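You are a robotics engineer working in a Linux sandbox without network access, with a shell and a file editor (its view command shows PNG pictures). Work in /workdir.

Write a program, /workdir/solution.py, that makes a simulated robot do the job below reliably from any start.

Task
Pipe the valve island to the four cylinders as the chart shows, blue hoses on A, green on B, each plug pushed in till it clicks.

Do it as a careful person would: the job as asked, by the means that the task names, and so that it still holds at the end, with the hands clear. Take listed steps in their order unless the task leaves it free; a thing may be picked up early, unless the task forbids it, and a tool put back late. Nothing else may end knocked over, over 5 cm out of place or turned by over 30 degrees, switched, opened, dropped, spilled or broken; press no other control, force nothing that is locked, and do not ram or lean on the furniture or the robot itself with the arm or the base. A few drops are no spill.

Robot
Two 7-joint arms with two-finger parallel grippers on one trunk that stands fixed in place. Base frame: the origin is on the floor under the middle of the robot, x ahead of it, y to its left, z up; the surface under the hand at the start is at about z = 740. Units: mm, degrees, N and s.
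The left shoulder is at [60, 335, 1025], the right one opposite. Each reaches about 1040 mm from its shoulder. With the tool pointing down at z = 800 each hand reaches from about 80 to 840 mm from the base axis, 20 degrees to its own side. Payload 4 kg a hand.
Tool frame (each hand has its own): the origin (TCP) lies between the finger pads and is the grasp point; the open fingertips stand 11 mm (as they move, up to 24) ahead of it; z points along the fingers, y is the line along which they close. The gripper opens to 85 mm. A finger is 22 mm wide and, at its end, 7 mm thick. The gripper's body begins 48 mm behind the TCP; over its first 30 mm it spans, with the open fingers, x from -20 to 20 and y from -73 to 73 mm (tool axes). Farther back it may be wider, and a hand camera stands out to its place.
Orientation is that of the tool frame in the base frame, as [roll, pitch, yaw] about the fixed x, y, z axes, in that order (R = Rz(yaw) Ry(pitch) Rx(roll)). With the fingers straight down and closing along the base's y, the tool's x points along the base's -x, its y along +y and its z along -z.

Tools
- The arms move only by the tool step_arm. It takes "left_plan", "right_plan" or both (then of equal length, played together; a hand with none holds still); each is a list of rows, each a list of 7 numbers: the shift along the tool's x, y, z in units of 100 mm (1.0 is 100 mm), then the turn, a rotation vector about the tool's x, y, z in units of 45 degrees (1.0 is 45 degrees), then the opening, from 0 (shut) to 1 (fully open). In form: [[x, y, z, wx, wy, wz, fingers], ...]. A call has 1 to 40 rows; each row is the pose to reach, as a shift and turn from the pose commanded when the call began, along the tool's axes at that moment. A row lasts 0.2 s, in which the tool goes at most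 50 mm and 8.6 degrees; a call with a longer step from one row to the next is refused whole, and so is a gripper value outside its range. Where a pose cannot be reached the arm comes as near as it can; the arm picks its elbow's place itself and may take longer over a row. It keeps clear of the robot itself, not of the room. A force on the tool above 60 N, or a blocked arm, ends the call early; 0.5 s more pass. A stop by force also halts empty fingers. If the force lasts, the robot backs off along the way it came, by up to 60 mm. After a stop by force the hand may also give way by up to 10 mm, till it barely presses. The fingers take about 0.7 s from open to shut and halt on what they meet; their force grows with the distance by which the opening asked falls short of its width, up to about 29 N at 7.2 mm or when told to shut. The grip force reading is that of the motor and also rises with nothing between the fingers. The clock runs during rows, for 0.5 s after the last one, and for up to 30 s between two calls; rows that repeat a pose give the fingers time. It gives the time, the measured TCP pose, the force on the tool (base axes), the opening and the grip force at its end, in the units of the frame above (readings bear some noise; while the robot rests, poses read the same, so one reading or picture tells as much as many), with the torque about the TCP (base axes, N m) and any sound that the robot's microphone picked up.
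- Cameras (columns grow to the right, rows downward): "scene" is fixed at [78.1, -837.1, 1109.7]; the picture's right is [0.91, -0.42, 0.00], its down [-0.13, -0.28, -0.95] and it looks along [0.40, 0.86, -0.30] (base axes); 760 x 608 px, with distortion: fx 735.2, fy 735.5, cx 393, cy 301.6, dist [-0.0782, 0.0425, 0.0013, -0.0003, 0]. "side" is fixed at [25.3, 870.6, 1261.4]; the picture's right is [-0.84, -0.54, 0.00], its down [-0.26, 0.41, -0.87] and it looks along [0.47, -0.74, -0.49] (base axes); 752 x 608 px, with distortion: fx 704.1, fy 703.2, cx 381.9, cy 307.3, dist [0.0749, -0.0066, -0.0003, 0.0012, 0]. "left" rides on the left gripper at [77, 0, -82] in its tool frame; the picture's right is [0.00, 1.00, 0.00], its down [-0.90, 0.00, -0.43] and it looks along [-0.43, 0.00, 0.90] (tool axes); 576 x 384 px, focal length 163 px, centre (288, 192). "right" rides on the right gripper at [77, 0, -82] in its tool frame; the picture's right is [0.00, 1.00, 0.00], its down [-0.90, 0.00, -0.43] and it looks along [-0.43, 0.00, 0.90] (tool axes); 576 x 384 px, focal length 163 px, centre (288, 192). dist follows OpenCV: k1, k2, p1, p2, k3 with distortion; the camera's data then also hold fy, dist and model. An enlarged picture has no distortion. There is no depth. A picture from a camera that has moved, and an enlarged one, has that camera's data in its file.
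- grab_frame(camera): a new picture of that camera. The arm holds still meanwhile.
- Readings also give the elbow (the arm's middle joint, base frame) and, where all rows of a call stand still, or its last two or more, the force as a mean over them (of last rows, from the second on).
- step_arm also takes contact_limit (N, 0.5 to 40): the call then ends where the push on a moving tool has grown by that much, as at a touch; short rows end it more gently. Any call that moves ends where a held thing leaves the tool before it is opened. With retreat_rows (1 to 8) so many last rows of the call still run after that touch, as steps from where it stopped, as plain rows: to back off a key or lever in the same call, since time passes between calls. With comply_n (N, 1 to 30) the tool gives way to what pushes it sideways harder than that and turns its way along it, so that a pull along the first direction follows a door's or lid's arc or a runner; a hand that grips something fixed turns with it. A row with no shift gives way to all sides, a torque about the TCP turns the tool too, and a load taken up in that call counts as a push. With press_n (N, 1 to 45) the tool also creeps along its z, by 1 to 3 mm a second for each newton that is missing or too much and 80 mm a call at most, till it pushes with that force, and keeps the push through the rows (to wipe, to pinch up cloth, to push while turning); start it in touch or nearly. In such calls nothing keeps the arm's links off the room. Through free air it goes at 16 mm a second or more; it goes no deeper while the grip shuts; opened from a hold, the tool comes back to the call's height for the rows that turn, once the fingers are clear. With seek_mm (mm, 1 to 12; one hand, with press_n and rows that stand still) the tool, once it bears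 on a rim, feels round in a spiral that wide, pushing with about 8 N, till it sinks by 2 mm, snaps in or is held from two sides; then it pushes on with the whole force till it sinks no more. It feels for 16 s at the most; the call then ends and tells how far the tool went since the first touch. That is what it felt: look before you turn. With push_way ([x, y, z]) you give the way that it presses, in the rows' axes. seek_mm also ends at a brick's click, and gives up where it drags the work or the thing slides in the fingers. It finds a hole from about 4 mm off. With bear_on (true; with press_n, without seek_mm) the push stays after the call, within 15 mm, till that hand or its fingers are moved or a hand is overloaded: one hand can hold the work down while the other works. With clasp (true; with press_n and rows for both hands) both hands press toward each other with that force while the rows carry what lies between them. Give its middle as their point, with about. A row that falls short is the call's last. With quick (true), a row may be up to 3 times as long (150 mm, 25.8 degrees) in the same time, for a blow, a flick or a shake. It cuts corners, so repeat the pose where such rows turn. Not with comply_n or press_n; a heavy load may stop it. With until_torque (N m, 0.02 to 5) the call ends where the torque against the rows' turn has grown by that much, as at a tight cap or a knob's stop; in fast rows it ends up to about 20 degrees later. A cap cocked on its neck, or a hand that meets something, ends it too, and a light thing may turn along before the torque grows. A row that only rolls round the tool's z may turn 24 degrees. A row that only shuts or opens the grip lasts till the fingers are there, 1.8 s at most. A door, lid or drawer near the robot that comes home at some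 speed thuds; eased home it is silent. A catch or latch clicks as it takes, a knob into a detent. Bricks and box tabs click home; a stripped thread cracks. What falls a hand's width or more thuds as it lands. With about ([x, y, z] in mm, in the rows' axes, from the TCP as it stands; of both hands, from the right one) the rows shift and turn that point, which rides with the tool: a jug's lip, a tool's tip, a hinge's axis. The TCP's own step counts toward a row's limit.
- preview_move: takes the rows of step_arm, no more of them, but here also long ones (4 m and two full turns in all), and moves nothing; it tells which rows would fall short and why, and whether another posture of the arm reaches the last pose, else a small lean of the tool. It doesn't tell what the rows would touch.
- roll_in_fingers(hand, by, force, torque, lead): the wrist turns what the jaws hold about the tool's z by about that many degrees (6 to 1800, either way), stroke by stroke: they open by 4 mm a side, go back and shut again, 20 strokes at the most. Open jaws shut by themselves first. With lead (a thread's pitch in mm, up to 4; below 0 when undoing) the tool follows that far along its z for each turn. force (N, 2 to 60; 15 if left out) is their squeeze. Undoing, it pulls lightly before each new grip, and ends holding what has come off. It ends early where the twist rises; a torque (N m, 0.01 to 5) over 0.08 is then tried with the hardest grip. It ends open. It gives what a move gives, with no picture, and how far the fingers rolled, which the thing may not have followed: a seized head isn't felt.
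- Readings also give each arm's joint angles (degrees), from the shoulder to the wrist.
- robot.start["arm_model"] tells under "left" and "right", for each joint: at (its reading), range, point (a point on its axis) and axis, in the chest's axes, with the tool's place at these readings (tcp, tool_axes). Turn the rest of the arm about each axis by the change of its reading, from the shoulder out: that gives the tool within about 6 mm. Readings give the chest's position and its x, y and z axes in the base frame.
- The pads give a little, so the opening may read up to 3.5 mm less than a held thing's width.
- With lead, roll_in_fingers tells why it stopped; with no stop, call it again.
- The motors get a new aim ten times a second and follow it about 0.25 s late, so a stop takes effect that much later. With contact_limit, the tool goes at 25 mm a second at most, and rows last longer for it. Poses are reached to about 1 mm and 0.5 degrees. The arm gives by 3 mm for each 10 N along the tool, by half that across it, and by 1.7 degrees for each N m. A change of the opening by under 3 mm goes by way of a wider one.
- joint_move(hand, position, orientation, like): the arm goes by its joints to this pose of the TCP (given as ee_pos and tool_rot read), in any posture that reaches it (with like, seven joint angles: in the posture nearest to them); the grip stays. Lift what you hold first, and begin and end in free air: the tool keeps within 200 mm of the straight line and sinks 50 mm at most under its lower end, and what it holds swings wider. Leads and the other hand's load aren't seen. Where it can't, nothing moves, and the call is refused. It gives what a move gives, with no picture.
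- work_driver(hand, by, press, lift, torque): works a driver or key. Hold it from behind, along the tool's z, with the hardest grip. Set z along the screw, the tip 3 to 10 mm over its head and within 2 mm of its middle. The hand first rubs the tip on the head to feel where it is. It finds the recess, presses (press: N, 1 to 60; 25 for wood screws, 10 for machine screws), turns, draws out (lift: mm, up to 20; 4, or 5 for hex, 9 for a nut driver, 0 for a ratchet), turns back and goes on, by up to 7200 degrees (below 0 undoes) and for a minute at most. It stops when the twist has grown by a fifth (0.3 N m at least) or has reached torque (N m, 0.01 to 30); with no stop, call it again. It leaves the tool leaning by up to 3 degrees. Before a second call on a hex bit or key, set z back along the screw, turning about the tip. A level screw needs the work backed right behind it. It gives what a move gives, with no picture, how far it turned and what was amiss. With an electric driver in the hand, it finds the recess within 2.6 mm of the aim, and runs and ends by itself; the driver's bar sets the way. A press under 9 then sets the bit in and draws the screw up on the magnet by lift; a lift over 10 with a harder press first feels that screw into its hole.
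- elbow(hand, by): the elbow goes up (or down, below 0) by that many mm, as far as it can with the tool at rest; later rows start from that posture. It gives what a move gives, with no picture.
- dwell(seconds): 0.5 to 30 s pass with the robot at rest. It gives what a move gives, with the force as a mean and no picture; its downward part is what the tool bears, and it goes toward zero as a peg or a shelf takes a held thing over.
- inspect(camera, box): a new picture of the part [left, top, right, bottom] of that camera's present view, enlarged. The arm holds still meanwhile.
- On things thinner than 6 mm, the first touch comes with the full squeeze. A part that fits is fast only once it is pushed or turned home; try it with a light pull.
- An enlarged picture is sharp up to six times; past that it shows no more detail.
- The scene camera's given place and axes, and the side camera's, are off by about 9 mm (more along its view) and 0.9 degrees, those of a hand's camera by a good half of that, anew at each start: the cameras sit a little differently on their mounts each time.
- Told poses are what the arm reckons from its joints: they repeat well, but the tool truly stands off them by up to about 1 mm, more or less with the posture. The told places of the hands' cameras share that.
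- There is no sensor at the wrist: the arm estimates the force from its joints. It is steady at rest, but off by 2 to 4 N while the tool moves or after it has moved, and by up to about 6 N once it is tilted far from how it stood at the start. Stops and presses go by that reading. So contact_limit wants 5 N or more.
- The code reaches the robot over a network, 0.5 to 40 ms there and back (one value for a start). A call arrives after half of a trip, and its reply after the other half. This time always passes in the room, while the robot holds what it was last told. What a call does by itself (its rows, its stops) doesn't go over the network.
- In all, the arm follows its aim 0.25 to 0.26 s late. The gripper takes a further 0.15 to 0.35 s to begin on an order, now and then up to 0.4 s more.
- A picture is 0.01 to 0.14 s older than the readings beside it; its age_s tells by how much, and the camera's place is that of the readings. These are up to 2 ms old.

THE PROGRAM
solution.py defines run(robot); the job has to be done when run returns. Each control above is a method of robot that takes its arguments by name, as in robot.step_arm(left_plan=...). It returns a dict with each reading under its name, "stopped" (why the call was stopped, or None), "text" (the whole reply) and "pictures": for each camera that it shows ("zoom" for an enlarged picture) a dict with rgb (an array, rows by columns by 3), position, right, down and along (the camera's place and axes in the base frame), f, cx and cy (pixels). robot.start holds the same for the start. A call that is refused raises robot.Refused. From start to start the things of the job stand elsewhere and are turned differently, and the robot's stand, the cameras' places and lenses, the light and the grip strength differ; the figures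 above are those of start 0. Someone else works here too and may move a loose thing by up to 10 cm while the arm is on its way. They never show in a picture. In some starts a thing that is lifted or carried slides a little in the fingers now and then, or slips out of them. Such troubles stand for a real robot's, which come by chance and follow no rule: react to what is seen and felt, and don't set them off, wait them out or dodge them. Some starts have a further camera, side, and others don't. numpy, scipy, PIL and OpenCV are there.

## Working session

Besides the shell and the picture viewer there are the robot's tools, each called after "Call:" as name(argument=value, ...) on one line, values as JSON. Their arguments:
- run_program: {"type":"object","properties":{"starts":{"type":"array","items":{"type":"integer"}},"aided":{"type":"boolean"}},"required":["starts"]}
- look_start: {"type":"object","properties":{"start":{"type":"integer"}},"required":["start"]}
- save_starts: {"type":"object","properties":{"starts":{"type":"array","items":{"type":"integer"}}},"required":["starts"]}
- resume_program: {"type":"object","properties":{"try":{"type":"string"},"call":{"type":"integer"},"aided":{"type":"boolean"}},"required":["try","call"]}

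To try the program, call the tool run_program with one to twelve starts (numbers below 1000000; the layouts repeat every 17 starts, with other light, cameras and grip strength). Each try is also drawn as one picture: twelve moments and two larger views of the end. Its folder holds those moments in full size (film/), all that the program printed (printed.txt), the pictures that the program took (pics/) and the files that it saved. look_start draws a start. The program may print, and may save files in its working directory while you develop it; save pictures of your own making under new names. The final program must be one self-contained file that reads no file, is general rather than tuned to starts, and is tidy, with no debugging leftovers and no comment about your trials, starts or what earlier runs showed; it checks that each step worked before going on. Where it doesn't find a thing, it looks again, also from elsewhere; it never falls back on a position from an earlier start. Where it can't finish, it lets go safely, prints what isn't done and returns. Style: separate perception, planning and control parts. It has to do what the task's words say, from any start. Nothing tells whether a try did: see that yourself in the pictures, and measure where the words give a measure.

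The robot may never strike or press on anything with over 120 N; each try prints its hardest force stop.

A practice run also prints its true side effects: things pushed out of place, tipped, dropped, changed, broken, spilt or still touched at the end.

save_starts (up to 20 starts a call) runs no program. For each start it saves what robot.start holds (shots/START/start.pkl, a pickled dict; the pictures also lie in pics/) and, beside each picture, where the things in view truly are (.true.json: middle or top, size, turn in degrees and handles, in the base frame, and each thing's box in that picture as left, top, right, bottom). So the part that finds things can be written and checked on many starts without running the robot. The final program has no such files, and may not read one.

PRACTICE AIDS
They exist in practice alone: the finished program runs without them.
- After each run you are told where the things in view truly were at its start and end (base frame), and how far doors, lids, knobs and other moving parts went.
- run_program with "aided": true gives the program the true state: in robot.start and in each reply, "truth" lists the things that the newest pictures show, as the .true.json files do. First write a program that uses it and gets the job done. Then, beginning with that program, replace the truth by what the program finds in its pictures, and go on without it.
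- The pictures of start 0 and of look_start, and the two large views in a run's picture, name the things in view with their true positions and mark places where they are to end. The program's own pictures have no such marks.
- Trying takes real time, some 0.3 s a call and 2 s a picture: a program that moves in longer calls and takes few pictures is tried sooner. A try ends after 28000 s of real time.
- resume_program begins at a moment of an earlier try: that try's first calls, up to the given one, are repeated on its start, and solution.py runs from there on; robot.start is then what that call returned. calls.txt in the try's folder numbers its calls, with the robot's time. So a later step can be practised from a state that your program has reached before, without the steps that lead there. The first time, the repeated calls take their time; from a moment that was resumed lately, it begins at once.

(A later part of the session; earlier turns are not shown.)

```bash
cd /workdir && cat src/g_skills.py
```

```text
# ---- Getting to know the place ----------------------------------------------

# Places to look down from, in the panel's frame, for the left arm.
LOOKOUTS = ((-160, 220), (-130, 400), (-150, 40), (-30, 340), (-230, 260), (-150, -130))


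def look_over(arm, x, y):
    """A wide view of the table from above this place in the panel's frame."""
    place = arm.panel.world([x, y, 420.0])
    if not (arm.visit(place, arm.panel.heading, spot=arm.lens.camera.origin, opening=PLUG_OPENING) and arm.in_posture):
        arm.park(afresh=True)
        arm.visit(place, arm.panel.heading, spot=arm.lens.camera.origin, opening=PLUG_OPENING)
    return arm.look(arm.panel.world([x + 40.0, y, 0]), 2.0)


def spot_panel(arm):
    """Find the row of ports roughly."""
    arm.visit([500.0, arm.side * 100.0, 1080.0], 0.0)
    for x, y in ((400, 0), (400, 120), (400, -120), (480, 0), (320, 0), (540, 60)):
        if arm.visit([x, y, 1030.0], 0.0, 32.0, opening=FULL_OPENING):
            arm.panel = find_panel(arm.look([x + 170.0, y, TABLE_Z + PORT_HEIGHT], 1.6), TABLE_Z)
            if arm.panel is not None:
                return True
    return False


def feel_table(arm):
    """Measure the table's height with a light touch."""
    spot = free_spot(Scene(look_over(arm, -130.0, arm.side * 380.0), arm.panel), arm.side)
    touch = tool_pose(spot + FINGER_REACH * UP, arm.panel.heading)
    if arm.reaches(touch.shifted(100.0 * UP), touch):
        arm.move(touch.shifted(100.0 * UP), touch.shifted(25.0 * UP), opening=15.0)
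        if not arm.move(touch.shifted(-25.0 * UP), speed=10.0, contact_limit=7.0):
            arm.panel = arm.panel.shifted((arm.pose.origin[2] - touch.origin[2]) * UP)
        arm.move(touch.shifted(100.0 * UP))


def calibrate(arm):
    """Fit the panel and the camera's mount to views of the rings from several sides."""
    sightings, angles = [], set()
    for y, heading in ((30, 0), (110, 70), (170, -70), (235, 0), (130, 0), (200, -50), (60, 50)):
        panel = arm.panel
        if arm.visit(panel.world([-95, arm.side * y, 100]), panel.heading + arm.side * heading, opening=FULL_OPENING):
            seen = sight_rings(arm.look(panel.world([0, arm.side * y, PORT_HEIGHT]), 2.0), panel)
            if len(seen) >= 2:
                sightings += seen
                angles.add((np.sign(heading), y))
        if len(angles) >= 4 and len(dict(angles)) == 3:
            panel, mount, miss = adjust(panel, arm.mount, sightings, arm.table_z)
            if miss < 1.5:
                arm.panel, arm.mount = panel, mount
                return True
    return False


def read_labels(arm, attempt):
    """Pictures of the labels on this arm's two cylinders, by their ports A."""
    panel, y = arm.panel, arm.side * 231.0
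    place = panel.world([-10 - 25 * attempt, y - 30 * attempt * arm.side, SAFE_HEIGHT])
    arm.move(arm.pose.shifted(max(place[2] - arm.pose.origin[2], 0.0) * UP))
    arm.visit(place, panel.heading, 10.0 + 10.0 * attempt, opening=FULL_OPENING)
    view = arm.look(panel.world([5, y, 55]), 3.0)
    return {port: cylinder_label(view, panel, port) for port in CYLINDER_PORTS if PORT_OFFSETS[port] * y > 0}


def read_chart(arm, attempt):
    """Pictures of the chart's four names, or None."""
    panel = arm.panel
    places = ((40, 0, 335, 42), (70, 70, 350, 40), (20, -60, 320, 45), (-10, 0, 280, 52))
    for x, y, z, pitch in places[attempt:] + places[:attempt]:
        if arm.visit(panel.world([x, arm.side * y, z]), panel.heading, pitch, opening=FULL_OPENING):
            words = chart_words(arm.look(panel.world([170, 0, 110]), 1.6))
            if words is not None:
                return words
    return None


# ---- Handling a hose --------------------------------------------------------

def look_down(arm, thing):
    """A close view from straight above, or None if it is out of reach."""
    if arm.visit(thing.origin + 200.0 * UP, thing.heading, spot=arm.lens.camera.origin):
        return arm.look(thing.origin, 3.5)
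    return None


def examine(arm, scene, plug):
    """A plug's exact pose and a view of it from above; None if it is no longer there."""
    above = look_down(arm, plug)
    plug = above and find_again(above, plug, scene.view)
    if plug is None or not arm.visit(plug.origin + 115.0 * UP, plug.heading):
        return None, above
    return measure_plug(above, arm.look(plug.origin, 5.0), plug, arm.table_z), above


def take(arm, handle, grip, offset):
    """Come down so far along a handle, slide to it and shut the fingers.

    Gives False, with the hand clear, if that fails.
    """
    opening = PLUG_OPENING if handle.radius > TUBE_RADIUS else TUBE_OPENING
    entry = grip.shifted(offset * level(handle.heading))
    if (arm.move(entry.advanced(z=-100.0), entry.advanced(z=-52.0), opening=opening, speed=150.0)
            and arm.move(entry.advanced(z=-17.0), speed=25.0, contact_limit=12.0)):
        arm.move(entry, speed=25.0, contact_limit=10.0)
        if offset and entry.local(arm.pose.origin)[2] > -5.0:
            arm.move(grip, speed=25.0, contact_limit=12.0)
        if distance(arm.pose.origin, grip.origin) < 5.0:
            arm.pinch(0.0)
            if 1.72 * handle.radius - 2.5 < arm.width < 2.0 * handle.radius + 1.5:
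                return True
    let_go(arm, opening)
    return False


def take_plug(arm, plug, grip, offset):
    """Grip a plug and see how it sits. Gives it in the tool's frame, or None with the hand clear."""
    if not take(arm, plug.handle, grip, offset):
        return None
    reached = grip.advanced(z=grip.local(arm.pose.origin)[2])
    planned = reached.adopt(replace(plug, axes=attitude(plug.heading, plug.pitch)))
    for tries_left in (2, 1, 0):
        held = held_plug(arm, arm.look(arm.pose.world(planned.origin), 4.0), planned)
        if held is None or not arm.holds_plug:
            break
        held = planned.advanced(planned.local(held.origin)[0])
        if 0.8 < setback(held) < 9.0 or not tries_left:
            return held
        arm.pinch(PLUG_OPENING)
        arm.move(arm.pose.shifted((setback(held) - GRIP_SETBACK - 1.5) * level(plug.heading)), contact_limit=12.0)
        arm.pinch(0.0)
    let_go(arm)
    return None


def held_plug(arm, view, held):
    plug = measure_held(view, arm.pose.carry(held))
    return plug and arm.pose.adopt(plug)


def let_go(arm, opening=PLUG_OPENING):
    if arm.opening != opening:
        arm.pinch(opening)
    arm.rise()


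def set_down(arm, pose):
    """Carry what the hand holds gently to a pose on the table, and let go of it.

    If the hose holds the hand back on the way, it is laid down there.
    """
    path = carry_path(arm.panel, arm.pose, pose)
    if not arm.move(*path[:-1], pose.advanced(z=-20.0), contact_limit=10.0):
        back = 20.0 * level(heading_of(path[0].origin - arm.pose.origin))
        pose = arm.pose.shifted(back + (pose.origin[2] - arm.pose.origin[2]) * UP)
    if arm.width > 1.0:
        arm.move(pose, speed=25.0, contact_limit=7.0)
    let_go(arm, 30.0)


def shift_hose(arm, scene, shift):
    """Carry out a shift. False if its handle could not be taken."""
    handle = shift.handle
    if handle.radius > TUBE_RADIUS:
        plug, view = examine(arm, scene, Plug(handle.origin, handle.axes, handle.colour).advanced(GRIP_SETBACK))
        handle = plug and plug.handle
    else:
        view = look_down(arm, handle)
        handle = view and find_tube(view, handle)
    offset = handle and way_in(scene, view, handle)
    if handle is None or (offset is None and under_bows(scene, handle.origin) > -25.0):
        return False
    for grip in itertools.islice(plan_grips(scene, handle), 8):
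        goal = shift.tool_goal(handle, grip)
        if arm.reaches(grip, *carry_path(arm.panel, grip, goal)):
            if not take(arm, handle, grip, offset or 0):
                return False
            set_down(arm, goal)
            return True
    return False


def make_room(arm, scene, plug, anchor, setbacks):
    """Shift a plug's hose so that the plug lies free. Places that were tried join the setbacks."""
    handles = hose_handles(scene, plug, anchor is not None)
    for _ in range(3):
        shift = plan_shift(scene, plug, handles, anchor, setbacks)
        if shift is None:
            break
        setbacks.append(shift.handle.origin)
        if shift_hose(arm, scene, shift):
            return True
    if not plug.seen:
        setbacks.append(plug.origin)
    return False


# ---- Seating a plug ---------------------------------------------------------

SIGHTING_GAP = 13.0                         # from a tip to its port, for the two to show apart


def line_up(arm, held, port):
    """Aim the held plug at a port by sight. Gives the plug in the tool's frame (or None) and the port's mouth."""
    mouth = arm.panel.mouth(port)
    for _ in range(3):
        arm.move(presenting(held, mouth, SIGHTING_GAP), speed=25.0, rest=2, contact_limit=12.0)
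        if not arm.holds_plug:
            break
        view = arm.look(mouth.world([-24, 0, 0]), 4.0)
        before, held = held, held_plug(arm, view, held)
        if held is None or not -0.5 < setback(held) < 14.0 or abs(held.pitch) > 28.0:
            break
        ring = find_ring(view, arm.panel, port, 5.0, likeness=0.6)
        if ring is not None:
            sight = unit(ring - view.camera.origin)
            mouth = replace(mouth, origin=ring + sight * (sight @ (arm.panel.mouths[port] - ring)))
        if distance(held.world([TIP, 0, 0]), before.world([TIP, 0, 0])) < 2.5:
            return held, mouth
    return None, mouth


def enter(arm, held, mouth):
    """Bring the stem into the bore, feeling for it if the tip meets the rim."""
    def inside():
        return mouth.local(arm.pose.carry(held).world([TIP, 0, 0]))[0] > 4.0

    arm.move(presenting(held, mouth, 2.5), speed=20.0, rest=1)
    arm.move(presenting(held, mouth, 1.0), presenting(held, mouth, -7.0), speed=10.0, contact_limit=11.0)
    if arm.holds_plug and not inside():
        arm.move(arm.pose, rest=1, press_n=16.0, seek_mm=4.0, push_way=(mouth.axes[:, 0] @ arm.pose.axes).tolist())
    return arm.holds_plug and inside()


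def push_home(arm, listen=True):
    """Push the plug in till it clicks, then try it with a light pull."""
    inward = arm.panel.axes[:, 0]
    for force in (17.0, 23.0, 30.0):
        arm.move(arm.pose.shifted(26.0 * inward), speed=12.0, contact_limit=force)
        home = arm.pose
        press = max(-arm.reading("ft_force") @ inward, 0.0)
        arm.move(home.shifted(-(0.4 * press + 4.5) * inward), speed=20.0, rest=2)
        if not arm.holds_plug:
            break
        if (home.origin - arm.pose.origin) @ inward < 2.5 and (arm.heard("snap") or not listen):
            return arm.move(arm.pose.shifted(2.5 * inward))
    return False


def seat(arm, held, port):
    """Carry the held plug to its port, seat it and let go. If that fails, the hand keeps its grip."""
    lift, *path = carry_path(arm.panel, arm.pose, presenting(held, arm.panel.mouth(port), SIGHTING_GAP + 3.0))
    if setback(held) < -0.5 or not (arm.move(lift, contact_limit=16.0) and arm.move(*path, speed=120.0)):
        return False
    for _ in range(3):
        held, mouth = line_up(arm, held, port)
        if held is None:
            break
        if enter(arm, held, mouth) and push_home(arm):
            let_go(arm, RELEASE_OPENING)
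            return True
        if not arm.holds_plug:
            break
        arm.move(presenting(held, mouth, SIGHTING_GAP), speed=20.0, contact_limit=12.0)
    return False


def lay_aside(arm, scene, plug, grip, port, anchor):
    """Put a plug down again after a failed try, without shoving a loose hose toward the table's edge."""
    if anchor is None and turn_between(arm.pose, grip) > 20.0:
        slack = drawn_in(scene.panel, plug, port)
        plug, grip = plug.shifted(slack), grip.shifted(slack)
        arm.move(*carry_path(arm.panel, arm.pose, grip)[:3], contact_limit=10.0)
    aside = plan_shift(scene, plug, [plug.handle], anchor, [])
    set_down(arm, aside.tool_goal(plug.handle, grip) if aside else grip)


def fit(arm, scene, seen, port, anchor, setbacks):
    """Pick up a plug and seat it. One that cannot be gripped where it lies is moved instead."""
    plug, view = examine(arm, scene, seen)
    failures = count_near(setbacks, seen.origin)
    setbacks.append(seen.origin)
    offset = plug and way_in(scene, view, plug.handle)
    if plug is not None and worth_gripping(offset is None, failures):
        for grip in itertools.islice(plan_grips(scene, plug.handle), 12):
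            goal = presenting(grip.adopt(plug), arm.panel.mouth(port), 0.0)
            if arm.reaches(grip, *carry_path(arm.panel, grip, goal)):
                held = take_plug(arm, plug, grip, offset or 0)
                if held is None or seat(arm, held, port):
                    return held is not None
                if arm.width > 1.0:
                    lay_aside(arm, scene, plug, grip, port, anchor)
                let_go(arm, max(arm.opening, PLUG_OPENING))
                # The plug may have left the fingers and stayed in the port.
                return secure(arm, port, check_ports(arm, [port]).get(port))
    if failures or plug is not None:
        make_room(arm, scene, seen, anchor, setbacks)
    return False


def secure(arm, port, out):
    """Whether a plug seen so far out of its port is home, after another push if it needs one."""
    if out is None or is_home(out):
        return is_home(out)
    handle = seated_plug(arm.panel, port).advanced(-out).handle
    grip = tool_pose(handle.origin, handle.heading, spot=(0, 0, FINGER_REACH - 5.0))
    done = take(arm, handle, grip, 0) and push_home(arm, listen=False)
    let_go(arm, RELEASE_OPENING)
    return done


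def check_ports(arm, ports):
    """For each of these ports, how far its plug stands out; None if it has no plug."""
    found = {}
    for x in (-70.0, -25.0, -120.0):
        for group in np.arange(len(PORT_OFFSETS)).reshape(-1, 4):
            unsure = [port for port in group if port in ports and not is_home(found.get(port))]
            y = PORT_OFFSETS[group].mean()
            if unsure and arm.visit(arm.panel.world([x, y, 260.0]), arm.panel.heading, spot=arm.lens.camera.origin):
                view = arm.look(arm.panel.world([-15, y, PORT_HEIGHT]), 4.0)
                for port in unsure:
                    out = standing_out(view, arm.panel, port)
                    found[int(port)] = found.get(port) if out is None else out
    return found


def is_home(out):
    return out is not None and out < 2.5
```

```bash
cd /workdir && cat src/h_job.py src/f_arm.py
```

```text
# =============================================================================
# The job
# =============================================================================

ROUNDS_PER_PLUG = 24
TURNS = 7                                   # that the arms take, one after the other


class Job:
    def __init__(self, robot):
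        self.robot = robot
        self.arms = [Arm(robot, name) for name in SIDES]
        self.links = []                     # (valve port, cylinder port) for each hose
        self.seated = set()

    def get_ready(self):
        """Find the panel, calibrate both cameras on it and read which ports belong together."""
        for arm in self.arms:
            arm.park(afresh=True)
        for attempt in range(3):
            labels = {}
            for arm, other in zip(self.arms[::-1], self.arms):
                other.park()
                if not arm.calibrated:
                    arm.panel = other.panel if other.calibrated else None
                    if arm.panel is None and not spot_panel(arm):
                        continue
                    feel_table(arm)
                    if not calibrate(arm):
                        continue
                labels.update(read_labels(arm, attempt))
            words = read_chart(self.arms[0], attempt) if len(labels) == len(CYLINDER_PORTS) else None
            order = words and match_words(words, [labels[port] for port in CYLINDER_PORTS])
            if order:
                self.links = [(valve + b, CYLINDER_PORTS[cylinder] + b)
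                              for valve, cylinder in zip(VALVE_PORTS, order) for b in (0, 1)]
                return True
        return False

    def links_of(self, arm):
        return [link for link in self.links if PORT_OFFSETS[link[1]] * arm.side > 0]

    def open_links(self, arm):
        return [link for link in self.links_of(arm) if not self.seated.issuperset(link)]

    def pipe_side(self, arm):
        """Fit the hoses of the cylinders on this arm's side, as far as that goes."""
        before = None
        while self.open_links(arm):
            before = self.fit_next(arm, before)
            if before is None:
                break

    def fit_next(self, arm, before):
        """Seat one more plug, looking afresh before each try.

        Takes and gives the scene that the last plug was picked from; gives None if it fails.
        """
        setbacks, looks, hint = [], 0, None
        for _ in range(ROUNDS_PER_PLUG):
            if arm.heard("pop"):
                self.check(arm, self.seated)
            arm.sounds.clear()
            x, y = LOOKOUTS[looks % len(LOOKOUTS)]
            view = look_over(arm, *(hint if hint and looks % 2 else (x, arm.side * y)))
            scene, links = Scene(view, arm.panel, self.seated, self.links), self.open_links(arm)
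            anchor, port = next((ports for link in links for ports in (link, link[::-1])
                                 if ports[0] in self.seated), (None, None))
            if anchor is None:
                plug, port = choose_start(scene, links, arm.side, setbacks, looks >= len(LOOKOUTS))
                sure = plug is not None and plug.seen
            else:
                plug, sure = choose_end(scene, anchor, before, looks >= 2)
            looks += 1
            if sure:
                if fit(arm, scene, plug, port, anchor, setbacks):
                    self.seated.add(port)
                    return scene
                looks = 0
            elif plug is not None:
                hint = lookout_for(scene, plug)
                if looks > (1 if anchor is None else 3) and make_room(arm, scene, plug, anchor, setbacks):
                    looks = 0
        return None

    def check(self, arm, ports):
        """See that the plugs seated in these ports are home, and push in any that is not.

        True if all of them were home.
        """
        found = check_ports(arm, self.seated.intersection(ports))
        for port, out in found.items():
            if not secure(arm, port, out):
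                self.seated.discard(port)
        return all(map(is_home, found.values()))

    def do(self):
        """The arms take turns till each has seen its side whole since the last hose was touched."""
        if not self.get_ready():
            return
        whole = set()
        for arm, other in itertools.islice(itertools.cycle([self.arms, self.arms[::-1]]), TURNS):
            other.park()
            if self.open_links(arm):
                whole.clear()
                self.pipe_side(arm)
            if self.check(arm, itertools.chain(*self.links_of(arm))) and not self.open_links(arm):
                whole.add(arm)
            if len(whole) == len(self.arms):
                return

    def finish(self):
        """Let go, get the hands clear and say what is left undone."""
        for arm in self.arms:
            with contextlib.suppress(self.robot.Refused):
                let_go(arm, max(arm.opening, PLUG_OPENING))
                arm.park()
        if not self.links:
            print("Not done: no hose is fitted, as", "the chart could not be read."
                  if all(arm.calibrated for arm in self.arms) else "the row of ports could not be measured.")
        for link in self.links:
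            if not self.seated.issuperset(link):
                valve, b = divmod(link[0] - VALVE_PORTS[0], 2)
                ends = [end for end, port in zip(("valve", "cylinder"), link) if port not in self.seated]
                print(f"Not done: the {COLOURS[b]} hose of valve {valve + 1} is not in the {' or the '.join(ends)}.")


def run(robot):
    job = Job(robot)
    try:
        job.do()
    except robot.Refused as refusal:
        print(f"Stopped, as the robot refused a move: {refusal}")
    finally:
        job.finish()
# =============================================================================
# Control
# =============================================================================

SAFE_HEIGHT = 160.0                         # of the TCP over the table, clear of the valves


class Arm:
    """One arm with its gripper and camera, and the panel as this arm reckons it."""

    # Elbow out and wrist turned over: the hand can then face to either side.
    POSTURE = (-65, 35, -100, 85, -146, -101, -30)

    def __init__(self, robot, name):
        self.robot, self.name, self.side = robot, name, SIDES[name]
        self.reply = robot.start
        self.opening = self.width
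        self.sounds = []
        self.mount = np.zeros(6)
        self.panel = None
        picture = robot.grab_frame(camera=name)["pictures"][name]
        self.lens = View(picture, self.pose.adopt(camera_frame(picture)), self.mount)   # in the tool's frame

    # ---- Readings ----

    def reading(self, key):
        return np.array(self.reply[f"{self.name}_{key}"], float)

    @property
    def pose(self):
        axes = Rotation.from_euler("xyz", self.reading("tool_rot"), degrees=True).as_matrix()
        return Frame(self.reading("ee_pos"), axes)

    @property
    def width(self):
        return float(self.reading("grip_width"))

    @property
    def holds_plug(self):
        return self.opening == 0.0 and 2.0 * BODY_FLAT - 3.0 < self.width < 2.0 * BODY_RADIUS + 1.5

    @property
    def calibrated(self):
        return bool(self.mount.any())

    @property
    def table_z(self):
        return TABLE_Z if self.panel is None else self.panel.origin[2]

    @property
    def in_posture(self):
        turn, bend, twist = self.reading("joint angles")[:3]
        return bend > 12.0 and abs(turn) < 100.0 and -130.0 < twist < -30.0

    def heard(self, sound):
        return any(sound in heard for heard in self.sounds)

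    def look(self, point, zoom):
        """A picture round a point, enlarged so many times."""
        full = np.array(self.lens.rgb.shape[1::-1])
        size = np.round(full / zoom)
        corner = np.clip(np.round(self.lens.project(self.pose.local(point)) - size / 2), 0, full - size)
        reply = self.robot.inspect(camera=self.name, box=[int(v) for v in (*corner, *(corner + size))])
        return View(reply["pictures"]["zoom"], self.pose.carry(self.lens.told), self.mount)

    # ---- Moves ----

    def note(self, reply):
        self.reply = reply
        if reply.get("heard"):
            self.sounds.append(str(reply["heard"]))
        return not reply["stopped"]

    def rows(self, start, poses):
        """The poses as rows of a plan; a turn that passes half a circle keeps its sense."""
        grip, turn, rows = np.clip(self.opening / FULL_OPENING, 0.0, 1.0), np.zeros(3), []
        for pose in poses:
            last, turn = turn, to_rotvec(start.axes.T @ pose.axes)
            if distance(last, turn) > 180.0:
                turn -= 360.0 * unit(turn + 1e-9)
            rows.append(np.r_[start.local(pose.origin) / 100.0, turn / 45.0, grip].tolist())
        return rows

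    def move(self, *waypoints, opening=None, speed=220.0, rest=0, **options):
        """Go through the waypoints and rest for so many rows. False if stopped early."""
        if opening is not None:
            self.opening = opening
        poses = interpolate([self.pose, *waypoints], 0.2 * speed) + [waypoints[-1]] * rest
        while poses:
            start = self.pose
            poses = interpolate([start, poses[0]], 48.0) + poses[1:]
            part = list(itertools.takewhile(lambda pose: turn_between(start, pose) < 170.0, poses[:40]))
            plan = {f"{self.name}_plan": self.rows(start, part)}
            if not self.note(self.robot.step_arm(**plan, **options)):
                return False
            poses = poses[len(part):]
        return True

    def pinch(self, opening):
        return self.move(self.pose, opening=opening, rest=1)

    def reaches(self, *waypoints):
        plan = {f"{self.name}_plan": self.rows(self.pose, waypoints)}
        return "fall short" not in self.robot.preview_move(**plan)["text"]

    def visit(self, point, heading, pitch=0.0, spot=(0.0, 0.0, 0.0), opening=None):
        """Bring a spot of the tool to a point in free air, leaning if the reach needs it."""
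        for lean, roll in ((0, 0), (0, 12), (0, -12), (14, 0), (14, 14), (14, -14), (-12, 0), (0, 24), (0, -24)):
            path = route(self.pose, tool_pose(point, heading, pitch + lean, roll, spot))
            if self.reaches(*path):
                return self.move(*path, opening=opening, rest=3)
        return False

    def rise(self):
        """Draw the fingers back till they are above everything, slipping off a hose that hangs on them."""
        for retreat in (50.0, 50.0, -30.0, 0.0):
            pose = self.pose
            rise = self.table_z + SAFE_HEIGHT - pose.origin[2]
            if rise < 3.0 or self.move(pose.advanced(z=rise / pose.axes[2, 2]), contact_limit=12.0):
                return
            self.move(self.pose.advanced(retreat, 15.0), opening=self.opening + 10.0, contact_limit=12.0)

    def park(self, afresh=False):
        """Go out of the way; afresh, also into the working posture."""
        pose = tool_pose([470.0, self.side * 500.0, 1090.0], 0.0)
        if afresh or not self.in_posture or not self.reaches(pose):
            if self.pose.origin[2] < self.table_z + 240.0 and self.reaches(self.pose.shifted(120.0 * UP)):
                self.move(self.pose.shifted(120.0 * UP))
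            self.take_posture(pose, self.POSTURE)
        elif distance(self.pose.origin, pose.origin) > 20.0:
            self.move(pose)

    def take_posture(self, pose, joints):
        """Swing to a pose in the posture nearest to these joint angles."""
        angles = Rotation.from_matrix(pose.axes).as_euler("xyz", degrees=True)
        try:
            return self.note(self.robot.joint_move(hand=self.name, position=pose.origin.tolist(),
                                                   orientation=angles.tolist(), like=[float(j) for j in joints]))
        except self.robot.Refused:
            return False


def turn_between(a, b):
    return float(np.linalg.norm(to_rotvec(a.axes.T @ b.axes)))


def route(start, end):
    """Waypoints between two fingers-down poses that do not turn the wrist round the back."""
    headings = [heading_of(-pose.axes[:, 0]) for pose in (start, end)]
    if 150.0 < np.ptp(headings) < 320.0:
        return [tool_pose((start.origin + end.origin) / 2.0, np.mean(headings)), end]
    return [end]


def interpolate(waypoints, stride):
    """Poses along the waypoints, each within one row's reach of the one before."""
    poses = []
    for a, b in zip(waypoints, waypoints[1:]):
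        turn = to_rotvec(a.axes.T @ b.axes)
        count = int(max(distance(a.origin, b.origin) / stride, np.linalg.norm(turn) / 8.3)) + 1
        poses += [Frame(a.origin + (b.origin - a.origin) * share, a.axes @ from_rotvec(turn * share))
                  for share in np.arange(1, count + 1) / count]
    return poses
```

```bash
cd /workdir && cat src/d_hose.py src/c_chart.py
```

```text
# ---- Plugs ------------------------------------------------------------------

@dataclass(eq=False)
class Handle(Frame):
    """A place to pinch a hose: a plug's body or a stretch of tube, with x along it."""
    colour: str
    radius: float


@dataclass(eq=False)
class Plug(Frame):
    colour: str
    tube: np.ndarray = None                 # the hose's middle line, from this plug on
    mate: "Plug" = None                     # the loose plug on the hose's other end
    seen: bool = True                       # false if only its hose tells where it is

    @property
    def handle(self):
        return Handle(self.world([-GRIP_SETBACK, 0, 0]), self.axes, self.colour, BODY_RADIUS)


def presence(view, name, points):
    """From 0 to 1: does the picture show this colour at these points?"""
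    return ramp(view.tint_at(name, points), 0.1, 0.26)


def any_hose(view, points):
    return np.max([presence(view, name, points) for name in (*COLOURS, "brass")], axis=0)


def plug_likeness(view, colour, middles, headings):
    """How well level plugs with these middles and headings match the picture."""
    ahead, aside = level(headings)[:, None], level(headings + 90.0)[:, None]

    def seen(name, xs, ys):
        spots = grid(xs, ys, 0).reshape(-1, 3)
        return presence(view, name, middles[:, None] + spots[:, :1] * ahead + spots[:, 1:2] * aside).mean(axis=1)

    body = seen(colour, np.linspace(-10, 10, 5), [-5, 0, 5])
    stem = seen("brass", [16, 19, 22, 24], 0)
    beside = 2 * seen(colour, [-10, 0, 10], [-10, 10]) + seen(colour, [-15.5, 15.5], [-6, 0, 6])
    return body * (0.55 + 0.45 * stem) - 0.1 * beside, body, stem


def find_plugs(view, z):
    """The plugs in a view, taken to lie level at this height."""
    scale = view.focal / (view.camera.origin[2] - z)
    mask = cv2.dilate((view.tints["brass"] > 0.15).astype(np.uint8), np.ones((2, 2)))
    _, _, stats, centres = cv2.connectedComponentsWithStats(mask)
    stems = view.at_height(centres[1:][stats[1:, 4] > 12.0 * scale ** 2], z)
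    found = []
    for stem, colour in itertools.product(stems[:80], COLOURS):
        tries = grid(np.arange(0, 360, 10), [16, 19, 22], [-1.5, 1.5]).reshape(-1, 3)
        for _ in range(2):
            headings = tries[:, 0]
            middles = stem - tries[:, 1:2] * level(headings) + tries[:, 2:] * level(headings + 90.0)
            scores, bodies, tips = plug_likeness(view, colour, middles, headings)
            best = np.argmax(scores)
            if bodies[best] < 0.45:
                break
            tries = tries[best] + grid(np.arange(-12, 13, 3), np.arange(-4, 5), np.arange(-3, 4)).reshape(-1, 3)
        if scores[best] > 0.56 and bodies[best] > 0.66 and tips[best] > 0.3:
            top = scores > scores[best] - 0.015
            found.append((scores[best], Plug(middles[top].mean(axis=0), attitude(headings[top].mean()), colour)))
    plugs = []
    for _, plug in sorted(found, key=lambda item: -item[0]):
        if all(distance(plug.origin, other.origin) > 10.0 and
               distance(plug.world([19, 0, 0]), other.world([19, 0, 0])) > 6.0 for other in plugs):
            plugs.append(plug)
    return plugs


def lathe(stations, corners):
    angles = np.arange(corners) * 2.0 * np.pi / corners
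    return np.array([[x, r * np.cos(a), r * np.sin(a)] for x, r in stations for a in angles])


BODY_SHAPE = lathe([(-BODY_HALF, 6.7), (1.0 - BODY_HALF, 7.75), (BODY_HALF, 7.75)], 6)
STEM_SHAPE = lathe([(BODY_HALF, STEM_RADIUS), (TIP - 1.5, STEM_RADIUS), (TIP, 2.1)], 16)
TAIL_SHAPE = lathe([(-BODY_HALF, 4.7), (-TAIL, 3.7), (-TAIL - 8.0, TUBE_RADIUS)], 8)


def outline(view, plug, shape, hiders):
    """Points (in the plug's frame) on a shape's silhouette, and their normals in the picture."""
    pixels = view.project(plug.world(shape)).astype(np.float32)
    hull = cv2.convexHull(pixels, returnPoints=False).ravel()
    loop = np.append(hull, hull[0])
    sides = np.diff(pixels[loop], axis=0)
    run = np.r_[0.0, np.cumsum(np.linalg.norm(sides, axis=1))]
    stops = (np.arange(60) + 0.5) / 60 * run[-1]
    points = np.column_stack([np.interp(stops, run, shape[loop, axis]) for axis in range(3)])
    normals = unit(sides[np.searchsorted(run, stops) - 1][:, ::-1] * [1.0, -1.0])
    spots = view.project(plug.world(points))
    normals *= np.sign(np.sum(normals * (spots - pixels.mean(axis=0)), axis=1, keepdims=True))
    hulls = [cv2.convexHull(view.project(plug.world(hider)).astype(np.float32)) for hider in hiders]
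    free = [all(cv2.pointPolygonTest(other, spot.tolist(), True) < -1.5 for other in hulls) for spot in spots]
    return points[free], normals[free]


def find_edges(view, plug, reach):
    """Where the picture shows the plug's outline, within reach mm of where it should.

    Gives the points on the plug, their pixels, their normals in mm to a pixel, and
    the shares of the body's and the stem's outline that were found.
    """
    scale = view.focal / view.camera.local(plug.origin)[2]
    band = max(int(0.9 * scale), 2)
    steps = np.arange(-int(reach * scale) - band - 2, int(reach * scale) + band + 3)
    parts, shares = [], []
    for name, shape, hiders in ((plug.colour, BODY_SHAPE, (STEM_SHAPE, TAIL_SHAPE)),
                                ("brass", STEM_SHAPE, (BODY_SHAPE,))):
        points, normals = outline(view, plug, shape, hiders)
        spots = view.project(plug.world(points))
        tint = sample(view.tints[name], spots[:, None] + steps[:, None] * normals[:, None])
        inside = 0.75 * ramp(tint, 0.06, 0.28) + 0.5 * tint
        drop = ndimage.correlate1d(inside, np.r_[np.ones(band), 0, -np.ones(band)] / band, axis=1)
        drop *= np.where(np.abs(steps) <= reach * scale, 1.0 - 0.3 * np.abs(steps) / (reach * scale), 0.0)
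        rough = steps[np.argmax(drop, axis=1)]
        slope = np.maximum(-np.gradient(tint, axis=1), 0.0) ** 2 * (np.abs(steps - rough[:, None]) <= 3)
        shifts = slope @ steps / (slope.sum(axis=1) + 1e-9)
        good = drop.max(axis=1) > 0.3
        parts.append((points[good], (spots + shifts[:, None] * normals)[good], normals[good] / scale))
        shares.append(good.sum() / max(len(good), 8))
    return (*map(np.concatenate, zip(*parts)), shares)


def fit_plug(views, guess, leeway, reaches=(3.5, 2.0, 1.0)):
    """Fit a plug's pose, and the blur that fattens it, to its outline in the views.

    The leeway tells how far it may be from the guess, along and about its own axes.
    Gives the plug and the share of its outline that the worst view confirms.
    """
    def posed(x):
        return guess.carry(replace(guess, origin=x[:3], axes=from_rotvec(x[3:6])))

    def residuals(x, edges):
        plug = posed(x)
        misses = [np.sum((view.project(plug.world(points)) - pixels) * normals, axis=1)
                  for view, (points, pixels, normals, _) in zip(views, edges)]
        misses = (np.concatenate(misses) + x[6]) / 0.35
        return np.r_[0.6 * np.sign(misses) * np.sqrt(np.log1p(misses ** 2)), x / np.r_[leeway, 0.25]]

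    x = np.zeros(7)
    for reach in reaches:
        edges = [find_edges(view, posed(x), reach) for view in views]
        x = least_squares(residuals, x, args=(edges,), method="lm", xtol=1e-3, ftol=1e-4).x
    return posed(x), min(float(np.mean(find_edges(view, posed(x), 0.5)[3])) for view in views)


def find_again(view, plug, earlier):
    """The plug of an earlier view, at whatever height it lies, in this view; or None."""
    pixel = earlier.project(plug.origin)
    for rise in (0.0, 14.0, 28.0, 44.0, 60.0, 80.0):
        place = earlier.at_height(pixel, plug.origin[2] + rise)
        same = [other for other in find_plugs(view, place[2]) if other.colour == plug.colour
                and distance(other.origin, place) < 10.0 and abs(wrap(other.heading - plug.heading)) < 30.0]
        if same:
            return replace(plug, origin=same[0].origin, axes=same[0].axes)
    return None


def measure_plug(above, behind, plug, table_z):
    """A plug's exact pose from two close views, or None if they do not agree."""
    heights = np.arange(max(plug.origin[2] - 24.0, table_z + BODY_FLAT), plug.origin[2] + 24.0, 1.5)
    places = np.array([above.at_height(above.project(plug.origin), z) for z in heights])
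    scores = plug_likeness(behind, plug.colour, places, np.full(len(places), plug.heading))[0]
    plug = replace(plug, origin=places[scores > scores.max() - 0.03].mean(axis=0))
    plug, _ = fit_plug([above, behind], plug, [4, 4, 4, 8, 8, 8])
    if min(fit_plug([view], plug, [1, 1, 0.1, 4, 2, 1], (1.5,))[1] for view in (above, behind)) < 0.4:
        return None
    if plug.origin[2] < table_z + BODY_FLAT + 2.5 and abs(plug.pitch) < 4.0:
        flat = replace(plug, origin=np.r_[plug.origin[:2], table_z + BODY_FLAT], axes=attitude(plug.heading))
        plug, _ = fit_plug([above], flat, [3, 3, 0.01, 0.1, 0.1, 5], (1.5, 1.0))
    return plug


def measure_held(view, plug):
    """Where the plug now sits between the fingers, or None if it does not show."""
    found, quality = fit_plug([view], plug, [0.8, 0.8, 0.6, 15, 1.5, 1.0])
    if quality < 0.6 or distance(found.world([TIP, 0, 0]), plug.world([TIP, 0, 0])) > 2.0:
        for slide in (0.0, -7.0, 7.0):
            other, other_quality = fit_plug([view], plug.advanced(slide), [5, 0.8, 2, 15, 8, 2], (5, 3.5, 2, 1))
            if other_quality > quality - 0.03 + 0.01 * abs(slide):
                found, quality = other, other_quality
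    return found if quality > 0.3 else None


def standing_out(view, panel, port):
    """How far the plug in a port stands out from home, or None if no plug shows there."""
    home = seated_plug(panel, port)
    fits = [fit_plug([view], home.advanced(-out), [3, 1, 0.3, 20, 2, 2]) for out in (0.0, 5.0, 10.0)]
    plug, quality = max(fits, key=lambda fit: fit[1] + 0.01 * home.local(fit[0].origin)[0])
    return -float(home.local(plug.origin)[0]) if quality > 0.2 else None


# ---- Tubes ------------------------------------------------------------------

def trace_tube(view, plug, others, table_z):
    """Follow a hose from a plug's tail by a beam search over smooth lines.

    Gives the line that fits best, as far as it shows, and for each of the other
    plugs that a line of the hose's length reaches, that line's cost and the line.
    """
    stride, turns = 7.0, np.arange(-20.0, 21.0, 4.0)
    points, headings = plug.world([[-TAIL, 0, 0]] * 3), plug.heading + np.array([174.0, 180.0, 186.0])
    lines, costs = points[:, None], np.zeros(3)
    floor, links, stumps = table_z + TUBE_RADIUS + 1.0, {}, []
    for length in np.arange(stride, TUBE_LENGTH + 40.0, stride):
        parents = np.repeat(np.arange(len(costs)), len(turns))
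        turn = np.tile(turns, len(costs))
        headings = headings[parents] + turn
        points = points[parents] + stride * level(headings)
        points[:, 2] = floor + (plug.origin[2] - floor) * (1.0 - ramp(length, 30.0, 190.0))
        spots = points[:, None] + np.array([-1.5, 0.0, 1.5])[:, None] * level(headings + 90.0)[:, None]
        seen = {colour: presence(view, colour, spots).mean(axis=1) for colour in COLOURS}
        gap = 1.0 - np.maximum(seen[plug.colour], 0.65 * np.minimum(sum(seen.values()), 1.0))
        costs = costs[parents] + 2.0 * gap + (turn / 16.0) ** 2
        order = np.argsort(costs)
        cells = np.floor(np.column_stack([points[:, :2] / 2.0, headings % 360 / 8.0])) @ [1e6, 1e2, 1.0]
        keep = order[np.sort(np.unique(cells[order], return_index=True)[1])][:500]
        points, headings, costs = points[keep], headings[keep], costs[keep]
        lines = np.concatenate([lines[parents[keep]], points[:, None]], axis=1)
        if length < TUBE_LENGTH:
            stumps.append((costs[0] - 0.1 * length, lines[0]))
        for other in others if length > TUBE_LENGTH - 50.0 else ():
            total = (costs + (np.linalg.norm((points - other.world([-TAIL, 0, 0]))[:, :2], axis=1) / 4.0) ** 2
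                     + (wrap(headings - other.heading) / 20.0) ** 2 + ((length - TUBE_LENGTH) / 12.0) ** 2)
            if total.min() < links.get(other, (60.0,))[0]:
                links[other] = (float(total.min()), lines[np.argmin(total)])
    return min(stumps, key=lambda stump: stump[0])[1], links


def find_tube(view, guess):
    """The stretch of tube nearest to a guess of it, or None."""
    tries = grid(np.arange(-12.0, 12.1, 0.5), np.arange(-24.0, 25.0, 2.0), 0).reshape(-1, 3)
    frames = [replace(guess, origin=guess.world([0, aside, 0]), axes=attitude(guess.heading + turn))
              for aside, turn, _ in tries]
    spots = grid(np.linspace(-12, 12, 9), [-2.5, 0, 2.5, -6.5, -4.5, 4.5, 6.5], 0)
    seen = presence(view, guess.colour, np.array([frame.world(spots) for frame in frames])).mean(axis=1)
    scores = seen[:, :3].mean(axis=1) - 0.7 * seen[:, 3:].mean(axis=1) - 0.015 * np.abs(tries[:, 0])
    return frames[np.argmax(scores)] if scores.max() > 0.45 else None


def pair_up(plugs, links):
    """The cheapest way to pair plugs by their traced links: its cost and the pairs."""
    if not plugs:
        return 0.0, []
    first, rest = plugs[0], plugs[1:]
    cost, pairs = pair_up(rest, links)
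    best = (cost + 20.0, pairs)
    for other in rest:
        if other in links[first]:
            cost, pairs = pair_up([plug for plug in rest if plug is not other], links)
            if cost + links[first][other][0] < best[0]:
                best = (cost + links[first][other][0], pairs + [(first, other)])
    return best


class Scene:
    """The loose plugs in a view from above, with their hoses traced."""

    def __init__(self, view, panel, seated=(), links=()):
        self.view, self.panel, self.seated = view, panel, set(seated)
        self.bows = [link for link in links if self.seated.issuperset(link)]
        table_z = panel.origin[2]
        fixed = [view.at_height(view.project(seated_plug(panel, port).origin), table_z + BODY_FLAT)
                 for port in seated]
        self.plugs = [plug for plug in find_plugs(view, table_z + BODY_FLAT)
                      if not any(distance(plug.origin, spot) < 12.0 and abs(wrap(plug.heading - panel.heading)) < 50.0
                                 for spot in fixed)]
        self.links = {}
        for plug in self.plugs:
            others = [other for other in self.coloured(plug.colour) if other is not plug]
            plug.tube, self.links[plug] = trace_tube(view, plug, others, table_z)
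        for colour in COLOURS:
            for one, other in pair_up(self.coloured(colour), self.links)[1]:
                one.mate, other.mate = other, one
                one.tube = self.links[one][other][1]
                other.tube = one.tube[::-1]

    def coloured(self, colour):
        return [plug for plug in self.plugs if plug.colour == colour]

    def free_ends(self, port, before):
        """(cost, plug) for the plugs that may end the hose in this port, likeliest first.

        A plug that lies as it did before the hose was moved is hardly its end.
        """
        start = seated_plug(self.panel, port)
        plugs = self.coloured(start.colour)
        _, links = trace_tube(self.view, start, plugs, self.panel.origin[2])
        ranked = []
        for plug, (cost, line) in links.items():
            cost += pair_up([other for other in plugs if other is not plug], self.links)[0]
            cost -= pair_up(plugs, self.links)[0]
            if any(distance(plug.origin, old.origin) < 3.0 and abs(wrap(plug.heading - old.heading)) < 7.0
                   for old in (before.coloured(plug.colour) if before else ())):
                cost += 16.0
            ranked.append((cost, replace(plug, tube=line[::-1], mate=None)))
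        return sorted(ranked, key=lambda item: item[0])

    def hidden_end(self, plug):
        """A stand-in for the unseen plug beyond the place where this plug's hose goes out of sight."""
        line = trace_tube(self.view, plug, [], self.panel.origin[2])[0][::-1]
        missing = TUBE_LENGTH - np.linalg.norm(np.diff(line, axis=0), axis=1).sum()
        end = Plug(line[0], attitude(heading_of(line[0] - line[:7][-1])), plug.colour, line,
                   plug if plug in self.plugs else None, False)
        return end.advanced(TAIL + min(missing, 100.0))

    def room(self, but=None):
        """A function that tells how far points lie from every hose but that of one plug."""
        step, corner = 2.0, np.array([-320.0, -680.0])
        table = self.panel.world(grid(np.arange(corner[0], 160.0, step), np.arange(corner[1], 680.0, step), 5.0))
        taken = any_hose(self.view, table) > 0.5
        if but is not None:
            ends = [plug.world(grid(np.arange(-TAIL, TIP, 4.0), [-4, 4], 0)).reshape(-1, 3)
                    for plug in (but, but.mate) if plug is not None]
            taken[taken] = cKDTree(np.vstack([but.tube, *ends])[:, :2]).query(table[taken][:, :2])[0] > 8.5
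            taken |= presence(self.view, OTHER_COLOUR[but.colour], table) > 0.5
        free = ndimage.distance_transform_edt(~taken & self.view.shows(table)) * step
        return lambda points: sample(free.T, (self.panel.local(points)[..., :2] - corner) / step)


def seated_plug(panel, port):
    return Plug(panel.mouth(port).world([-BODY_HALF, 0, 0]), panel.axes, COLOURS[port % 2])


# ---- The chart and the labels -----------------------------------------------

def chart_lines(view, colour):
    """The ends (left, right) of the chart's four lines of a colour, from the top, or None."""
    count, labels = cv2.connectedComponents((view.tints[colour] > 0.22).astype(np.uint8))
    lines = []
    for label in np.flatnonzero(np.bincount(labels.ravel(), minlength=count) > 100)[1:]:
        pixels = np.argwhere(labels == label)[:, ::-1].astype(float)
        middle = pixels.mean(axis=0)
        spread, ways = np.linalg.eigh(np.cov(pixels.T))
        if spread[1] > 200.0 and spread[1] > 80.0 * spread[0]:
            ends = middle + np.outer([-1, 1], ways[:, 1]) * np.sqrt(3.0 * spread[1])
            lines.append(ends[np.argsort(-view.rays(ends)[:, 1])])
    lines.sort(key=lambda ends: -view.rays(ends.mean(axis=0))[2])
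    return np.array(lines[:4]) if len(lines) >= 4 else None


def crop_word(patch):
    """The ink of the word in a picture of a chart's cell, without the cell's thin border; or None."""
    ink = 1.0 - patch / (cv2.morphologyEx(patch, cv2.MORPH_CLOSE, np.ones((21, 21))) + 1.0)
    _, _, stats, _ = cv2.connectedComponentsWithStats((ink > 0.5 * np.percentile(ink, 98)).astype(np.uint8))
    marks = np.array([(x, y, x + w, y + h) for x, y, w, h, area in stats[1:] if 15 < h < 52 and x > 0 and area > 3 * h])
    if len(marks) == 0:
        return None
    top, bottom = np.median(marks[:, 1::2], axis=0).astype(int)
    letters = marks[np.abs(marks[:, 1::2] - [top, bottom]).max(axis=1) <= 6]
    return np.pad(ink[top:bottom, letters[:, 0].min():letters[:, 2].max()], 2) if len(letters) else None


def chart_words(view):
    """Pictures of the names that the chart's lines lead to from valves 1 to 4, or None."""
    lines = [chart_lines(view, colour) for colour in COLOURS]
    if any(found is None for found in lines):
        return None
    ends = np.mean(lines, axis=0).reshape(-1, 2)
    ideal = np.array([[end, row] for row in range(4) for end in (0, 1)], float)
    warp, _ = cv2.findHomography(ideal, ends)
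    if warp is None or np.abs(cv2.perspectiveTransform(ideal[None], warp)[0] - ends).max() > 3.0:
        return None
    words = []
    for row in range(4):
        cell = np.dstack(np.meshgrid(np.linspace(1.15, 1.82, 150), row + np.linspace(-0.36, 0.36, 60)))
        words.append(crop_word(sample(view.tints["grey"], cv2.perspectiveTransform(cell, warp))))
    return None if any(word is None for word in words) else words


def cylinder_label(view, panel, port):
    """An upright picture, 2 pixels to the mm, of the pale letters on a cylinder's top."""
    middle = PORT_OFFSETS[port:port + 2].mean()
    top = grid(np.arange(38.0, -2.0, -0.5), middle + np.arange(34.0, -34.0, -0.5), CYLINDER_HEIGHT)
    return cv2.GaussianBlur(view.tint_at("grey", panel.world(top)), (0, 0), 0.9)


def word_likeness(word, label):
    sizes = itertools.product(range(64, 106, 2), range(16, 40, 2))
    return max(cv2.matchTemplate(label, cv2.resize(word, size, interpolation=cv2.INTER_AREA),
                                 cv2.TM_CCOEFF_NORMED).max() for size in sizes)


def match_words(words, labels):
    """For each valve the number of its cylinder, or None if the names do not match clearly."""
    likeness = np.array([[word_likeness(word, label) for label in labels] for word in words])
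    orders = sorted(((likeness[range(4), order].sum(), order)
                     for order in itertools.permutations(range(4))), reverse=True)
    (best, order), (second, _) = orders[:2]
    return order if best > 2.8 and best - second > 0.3 else None
```

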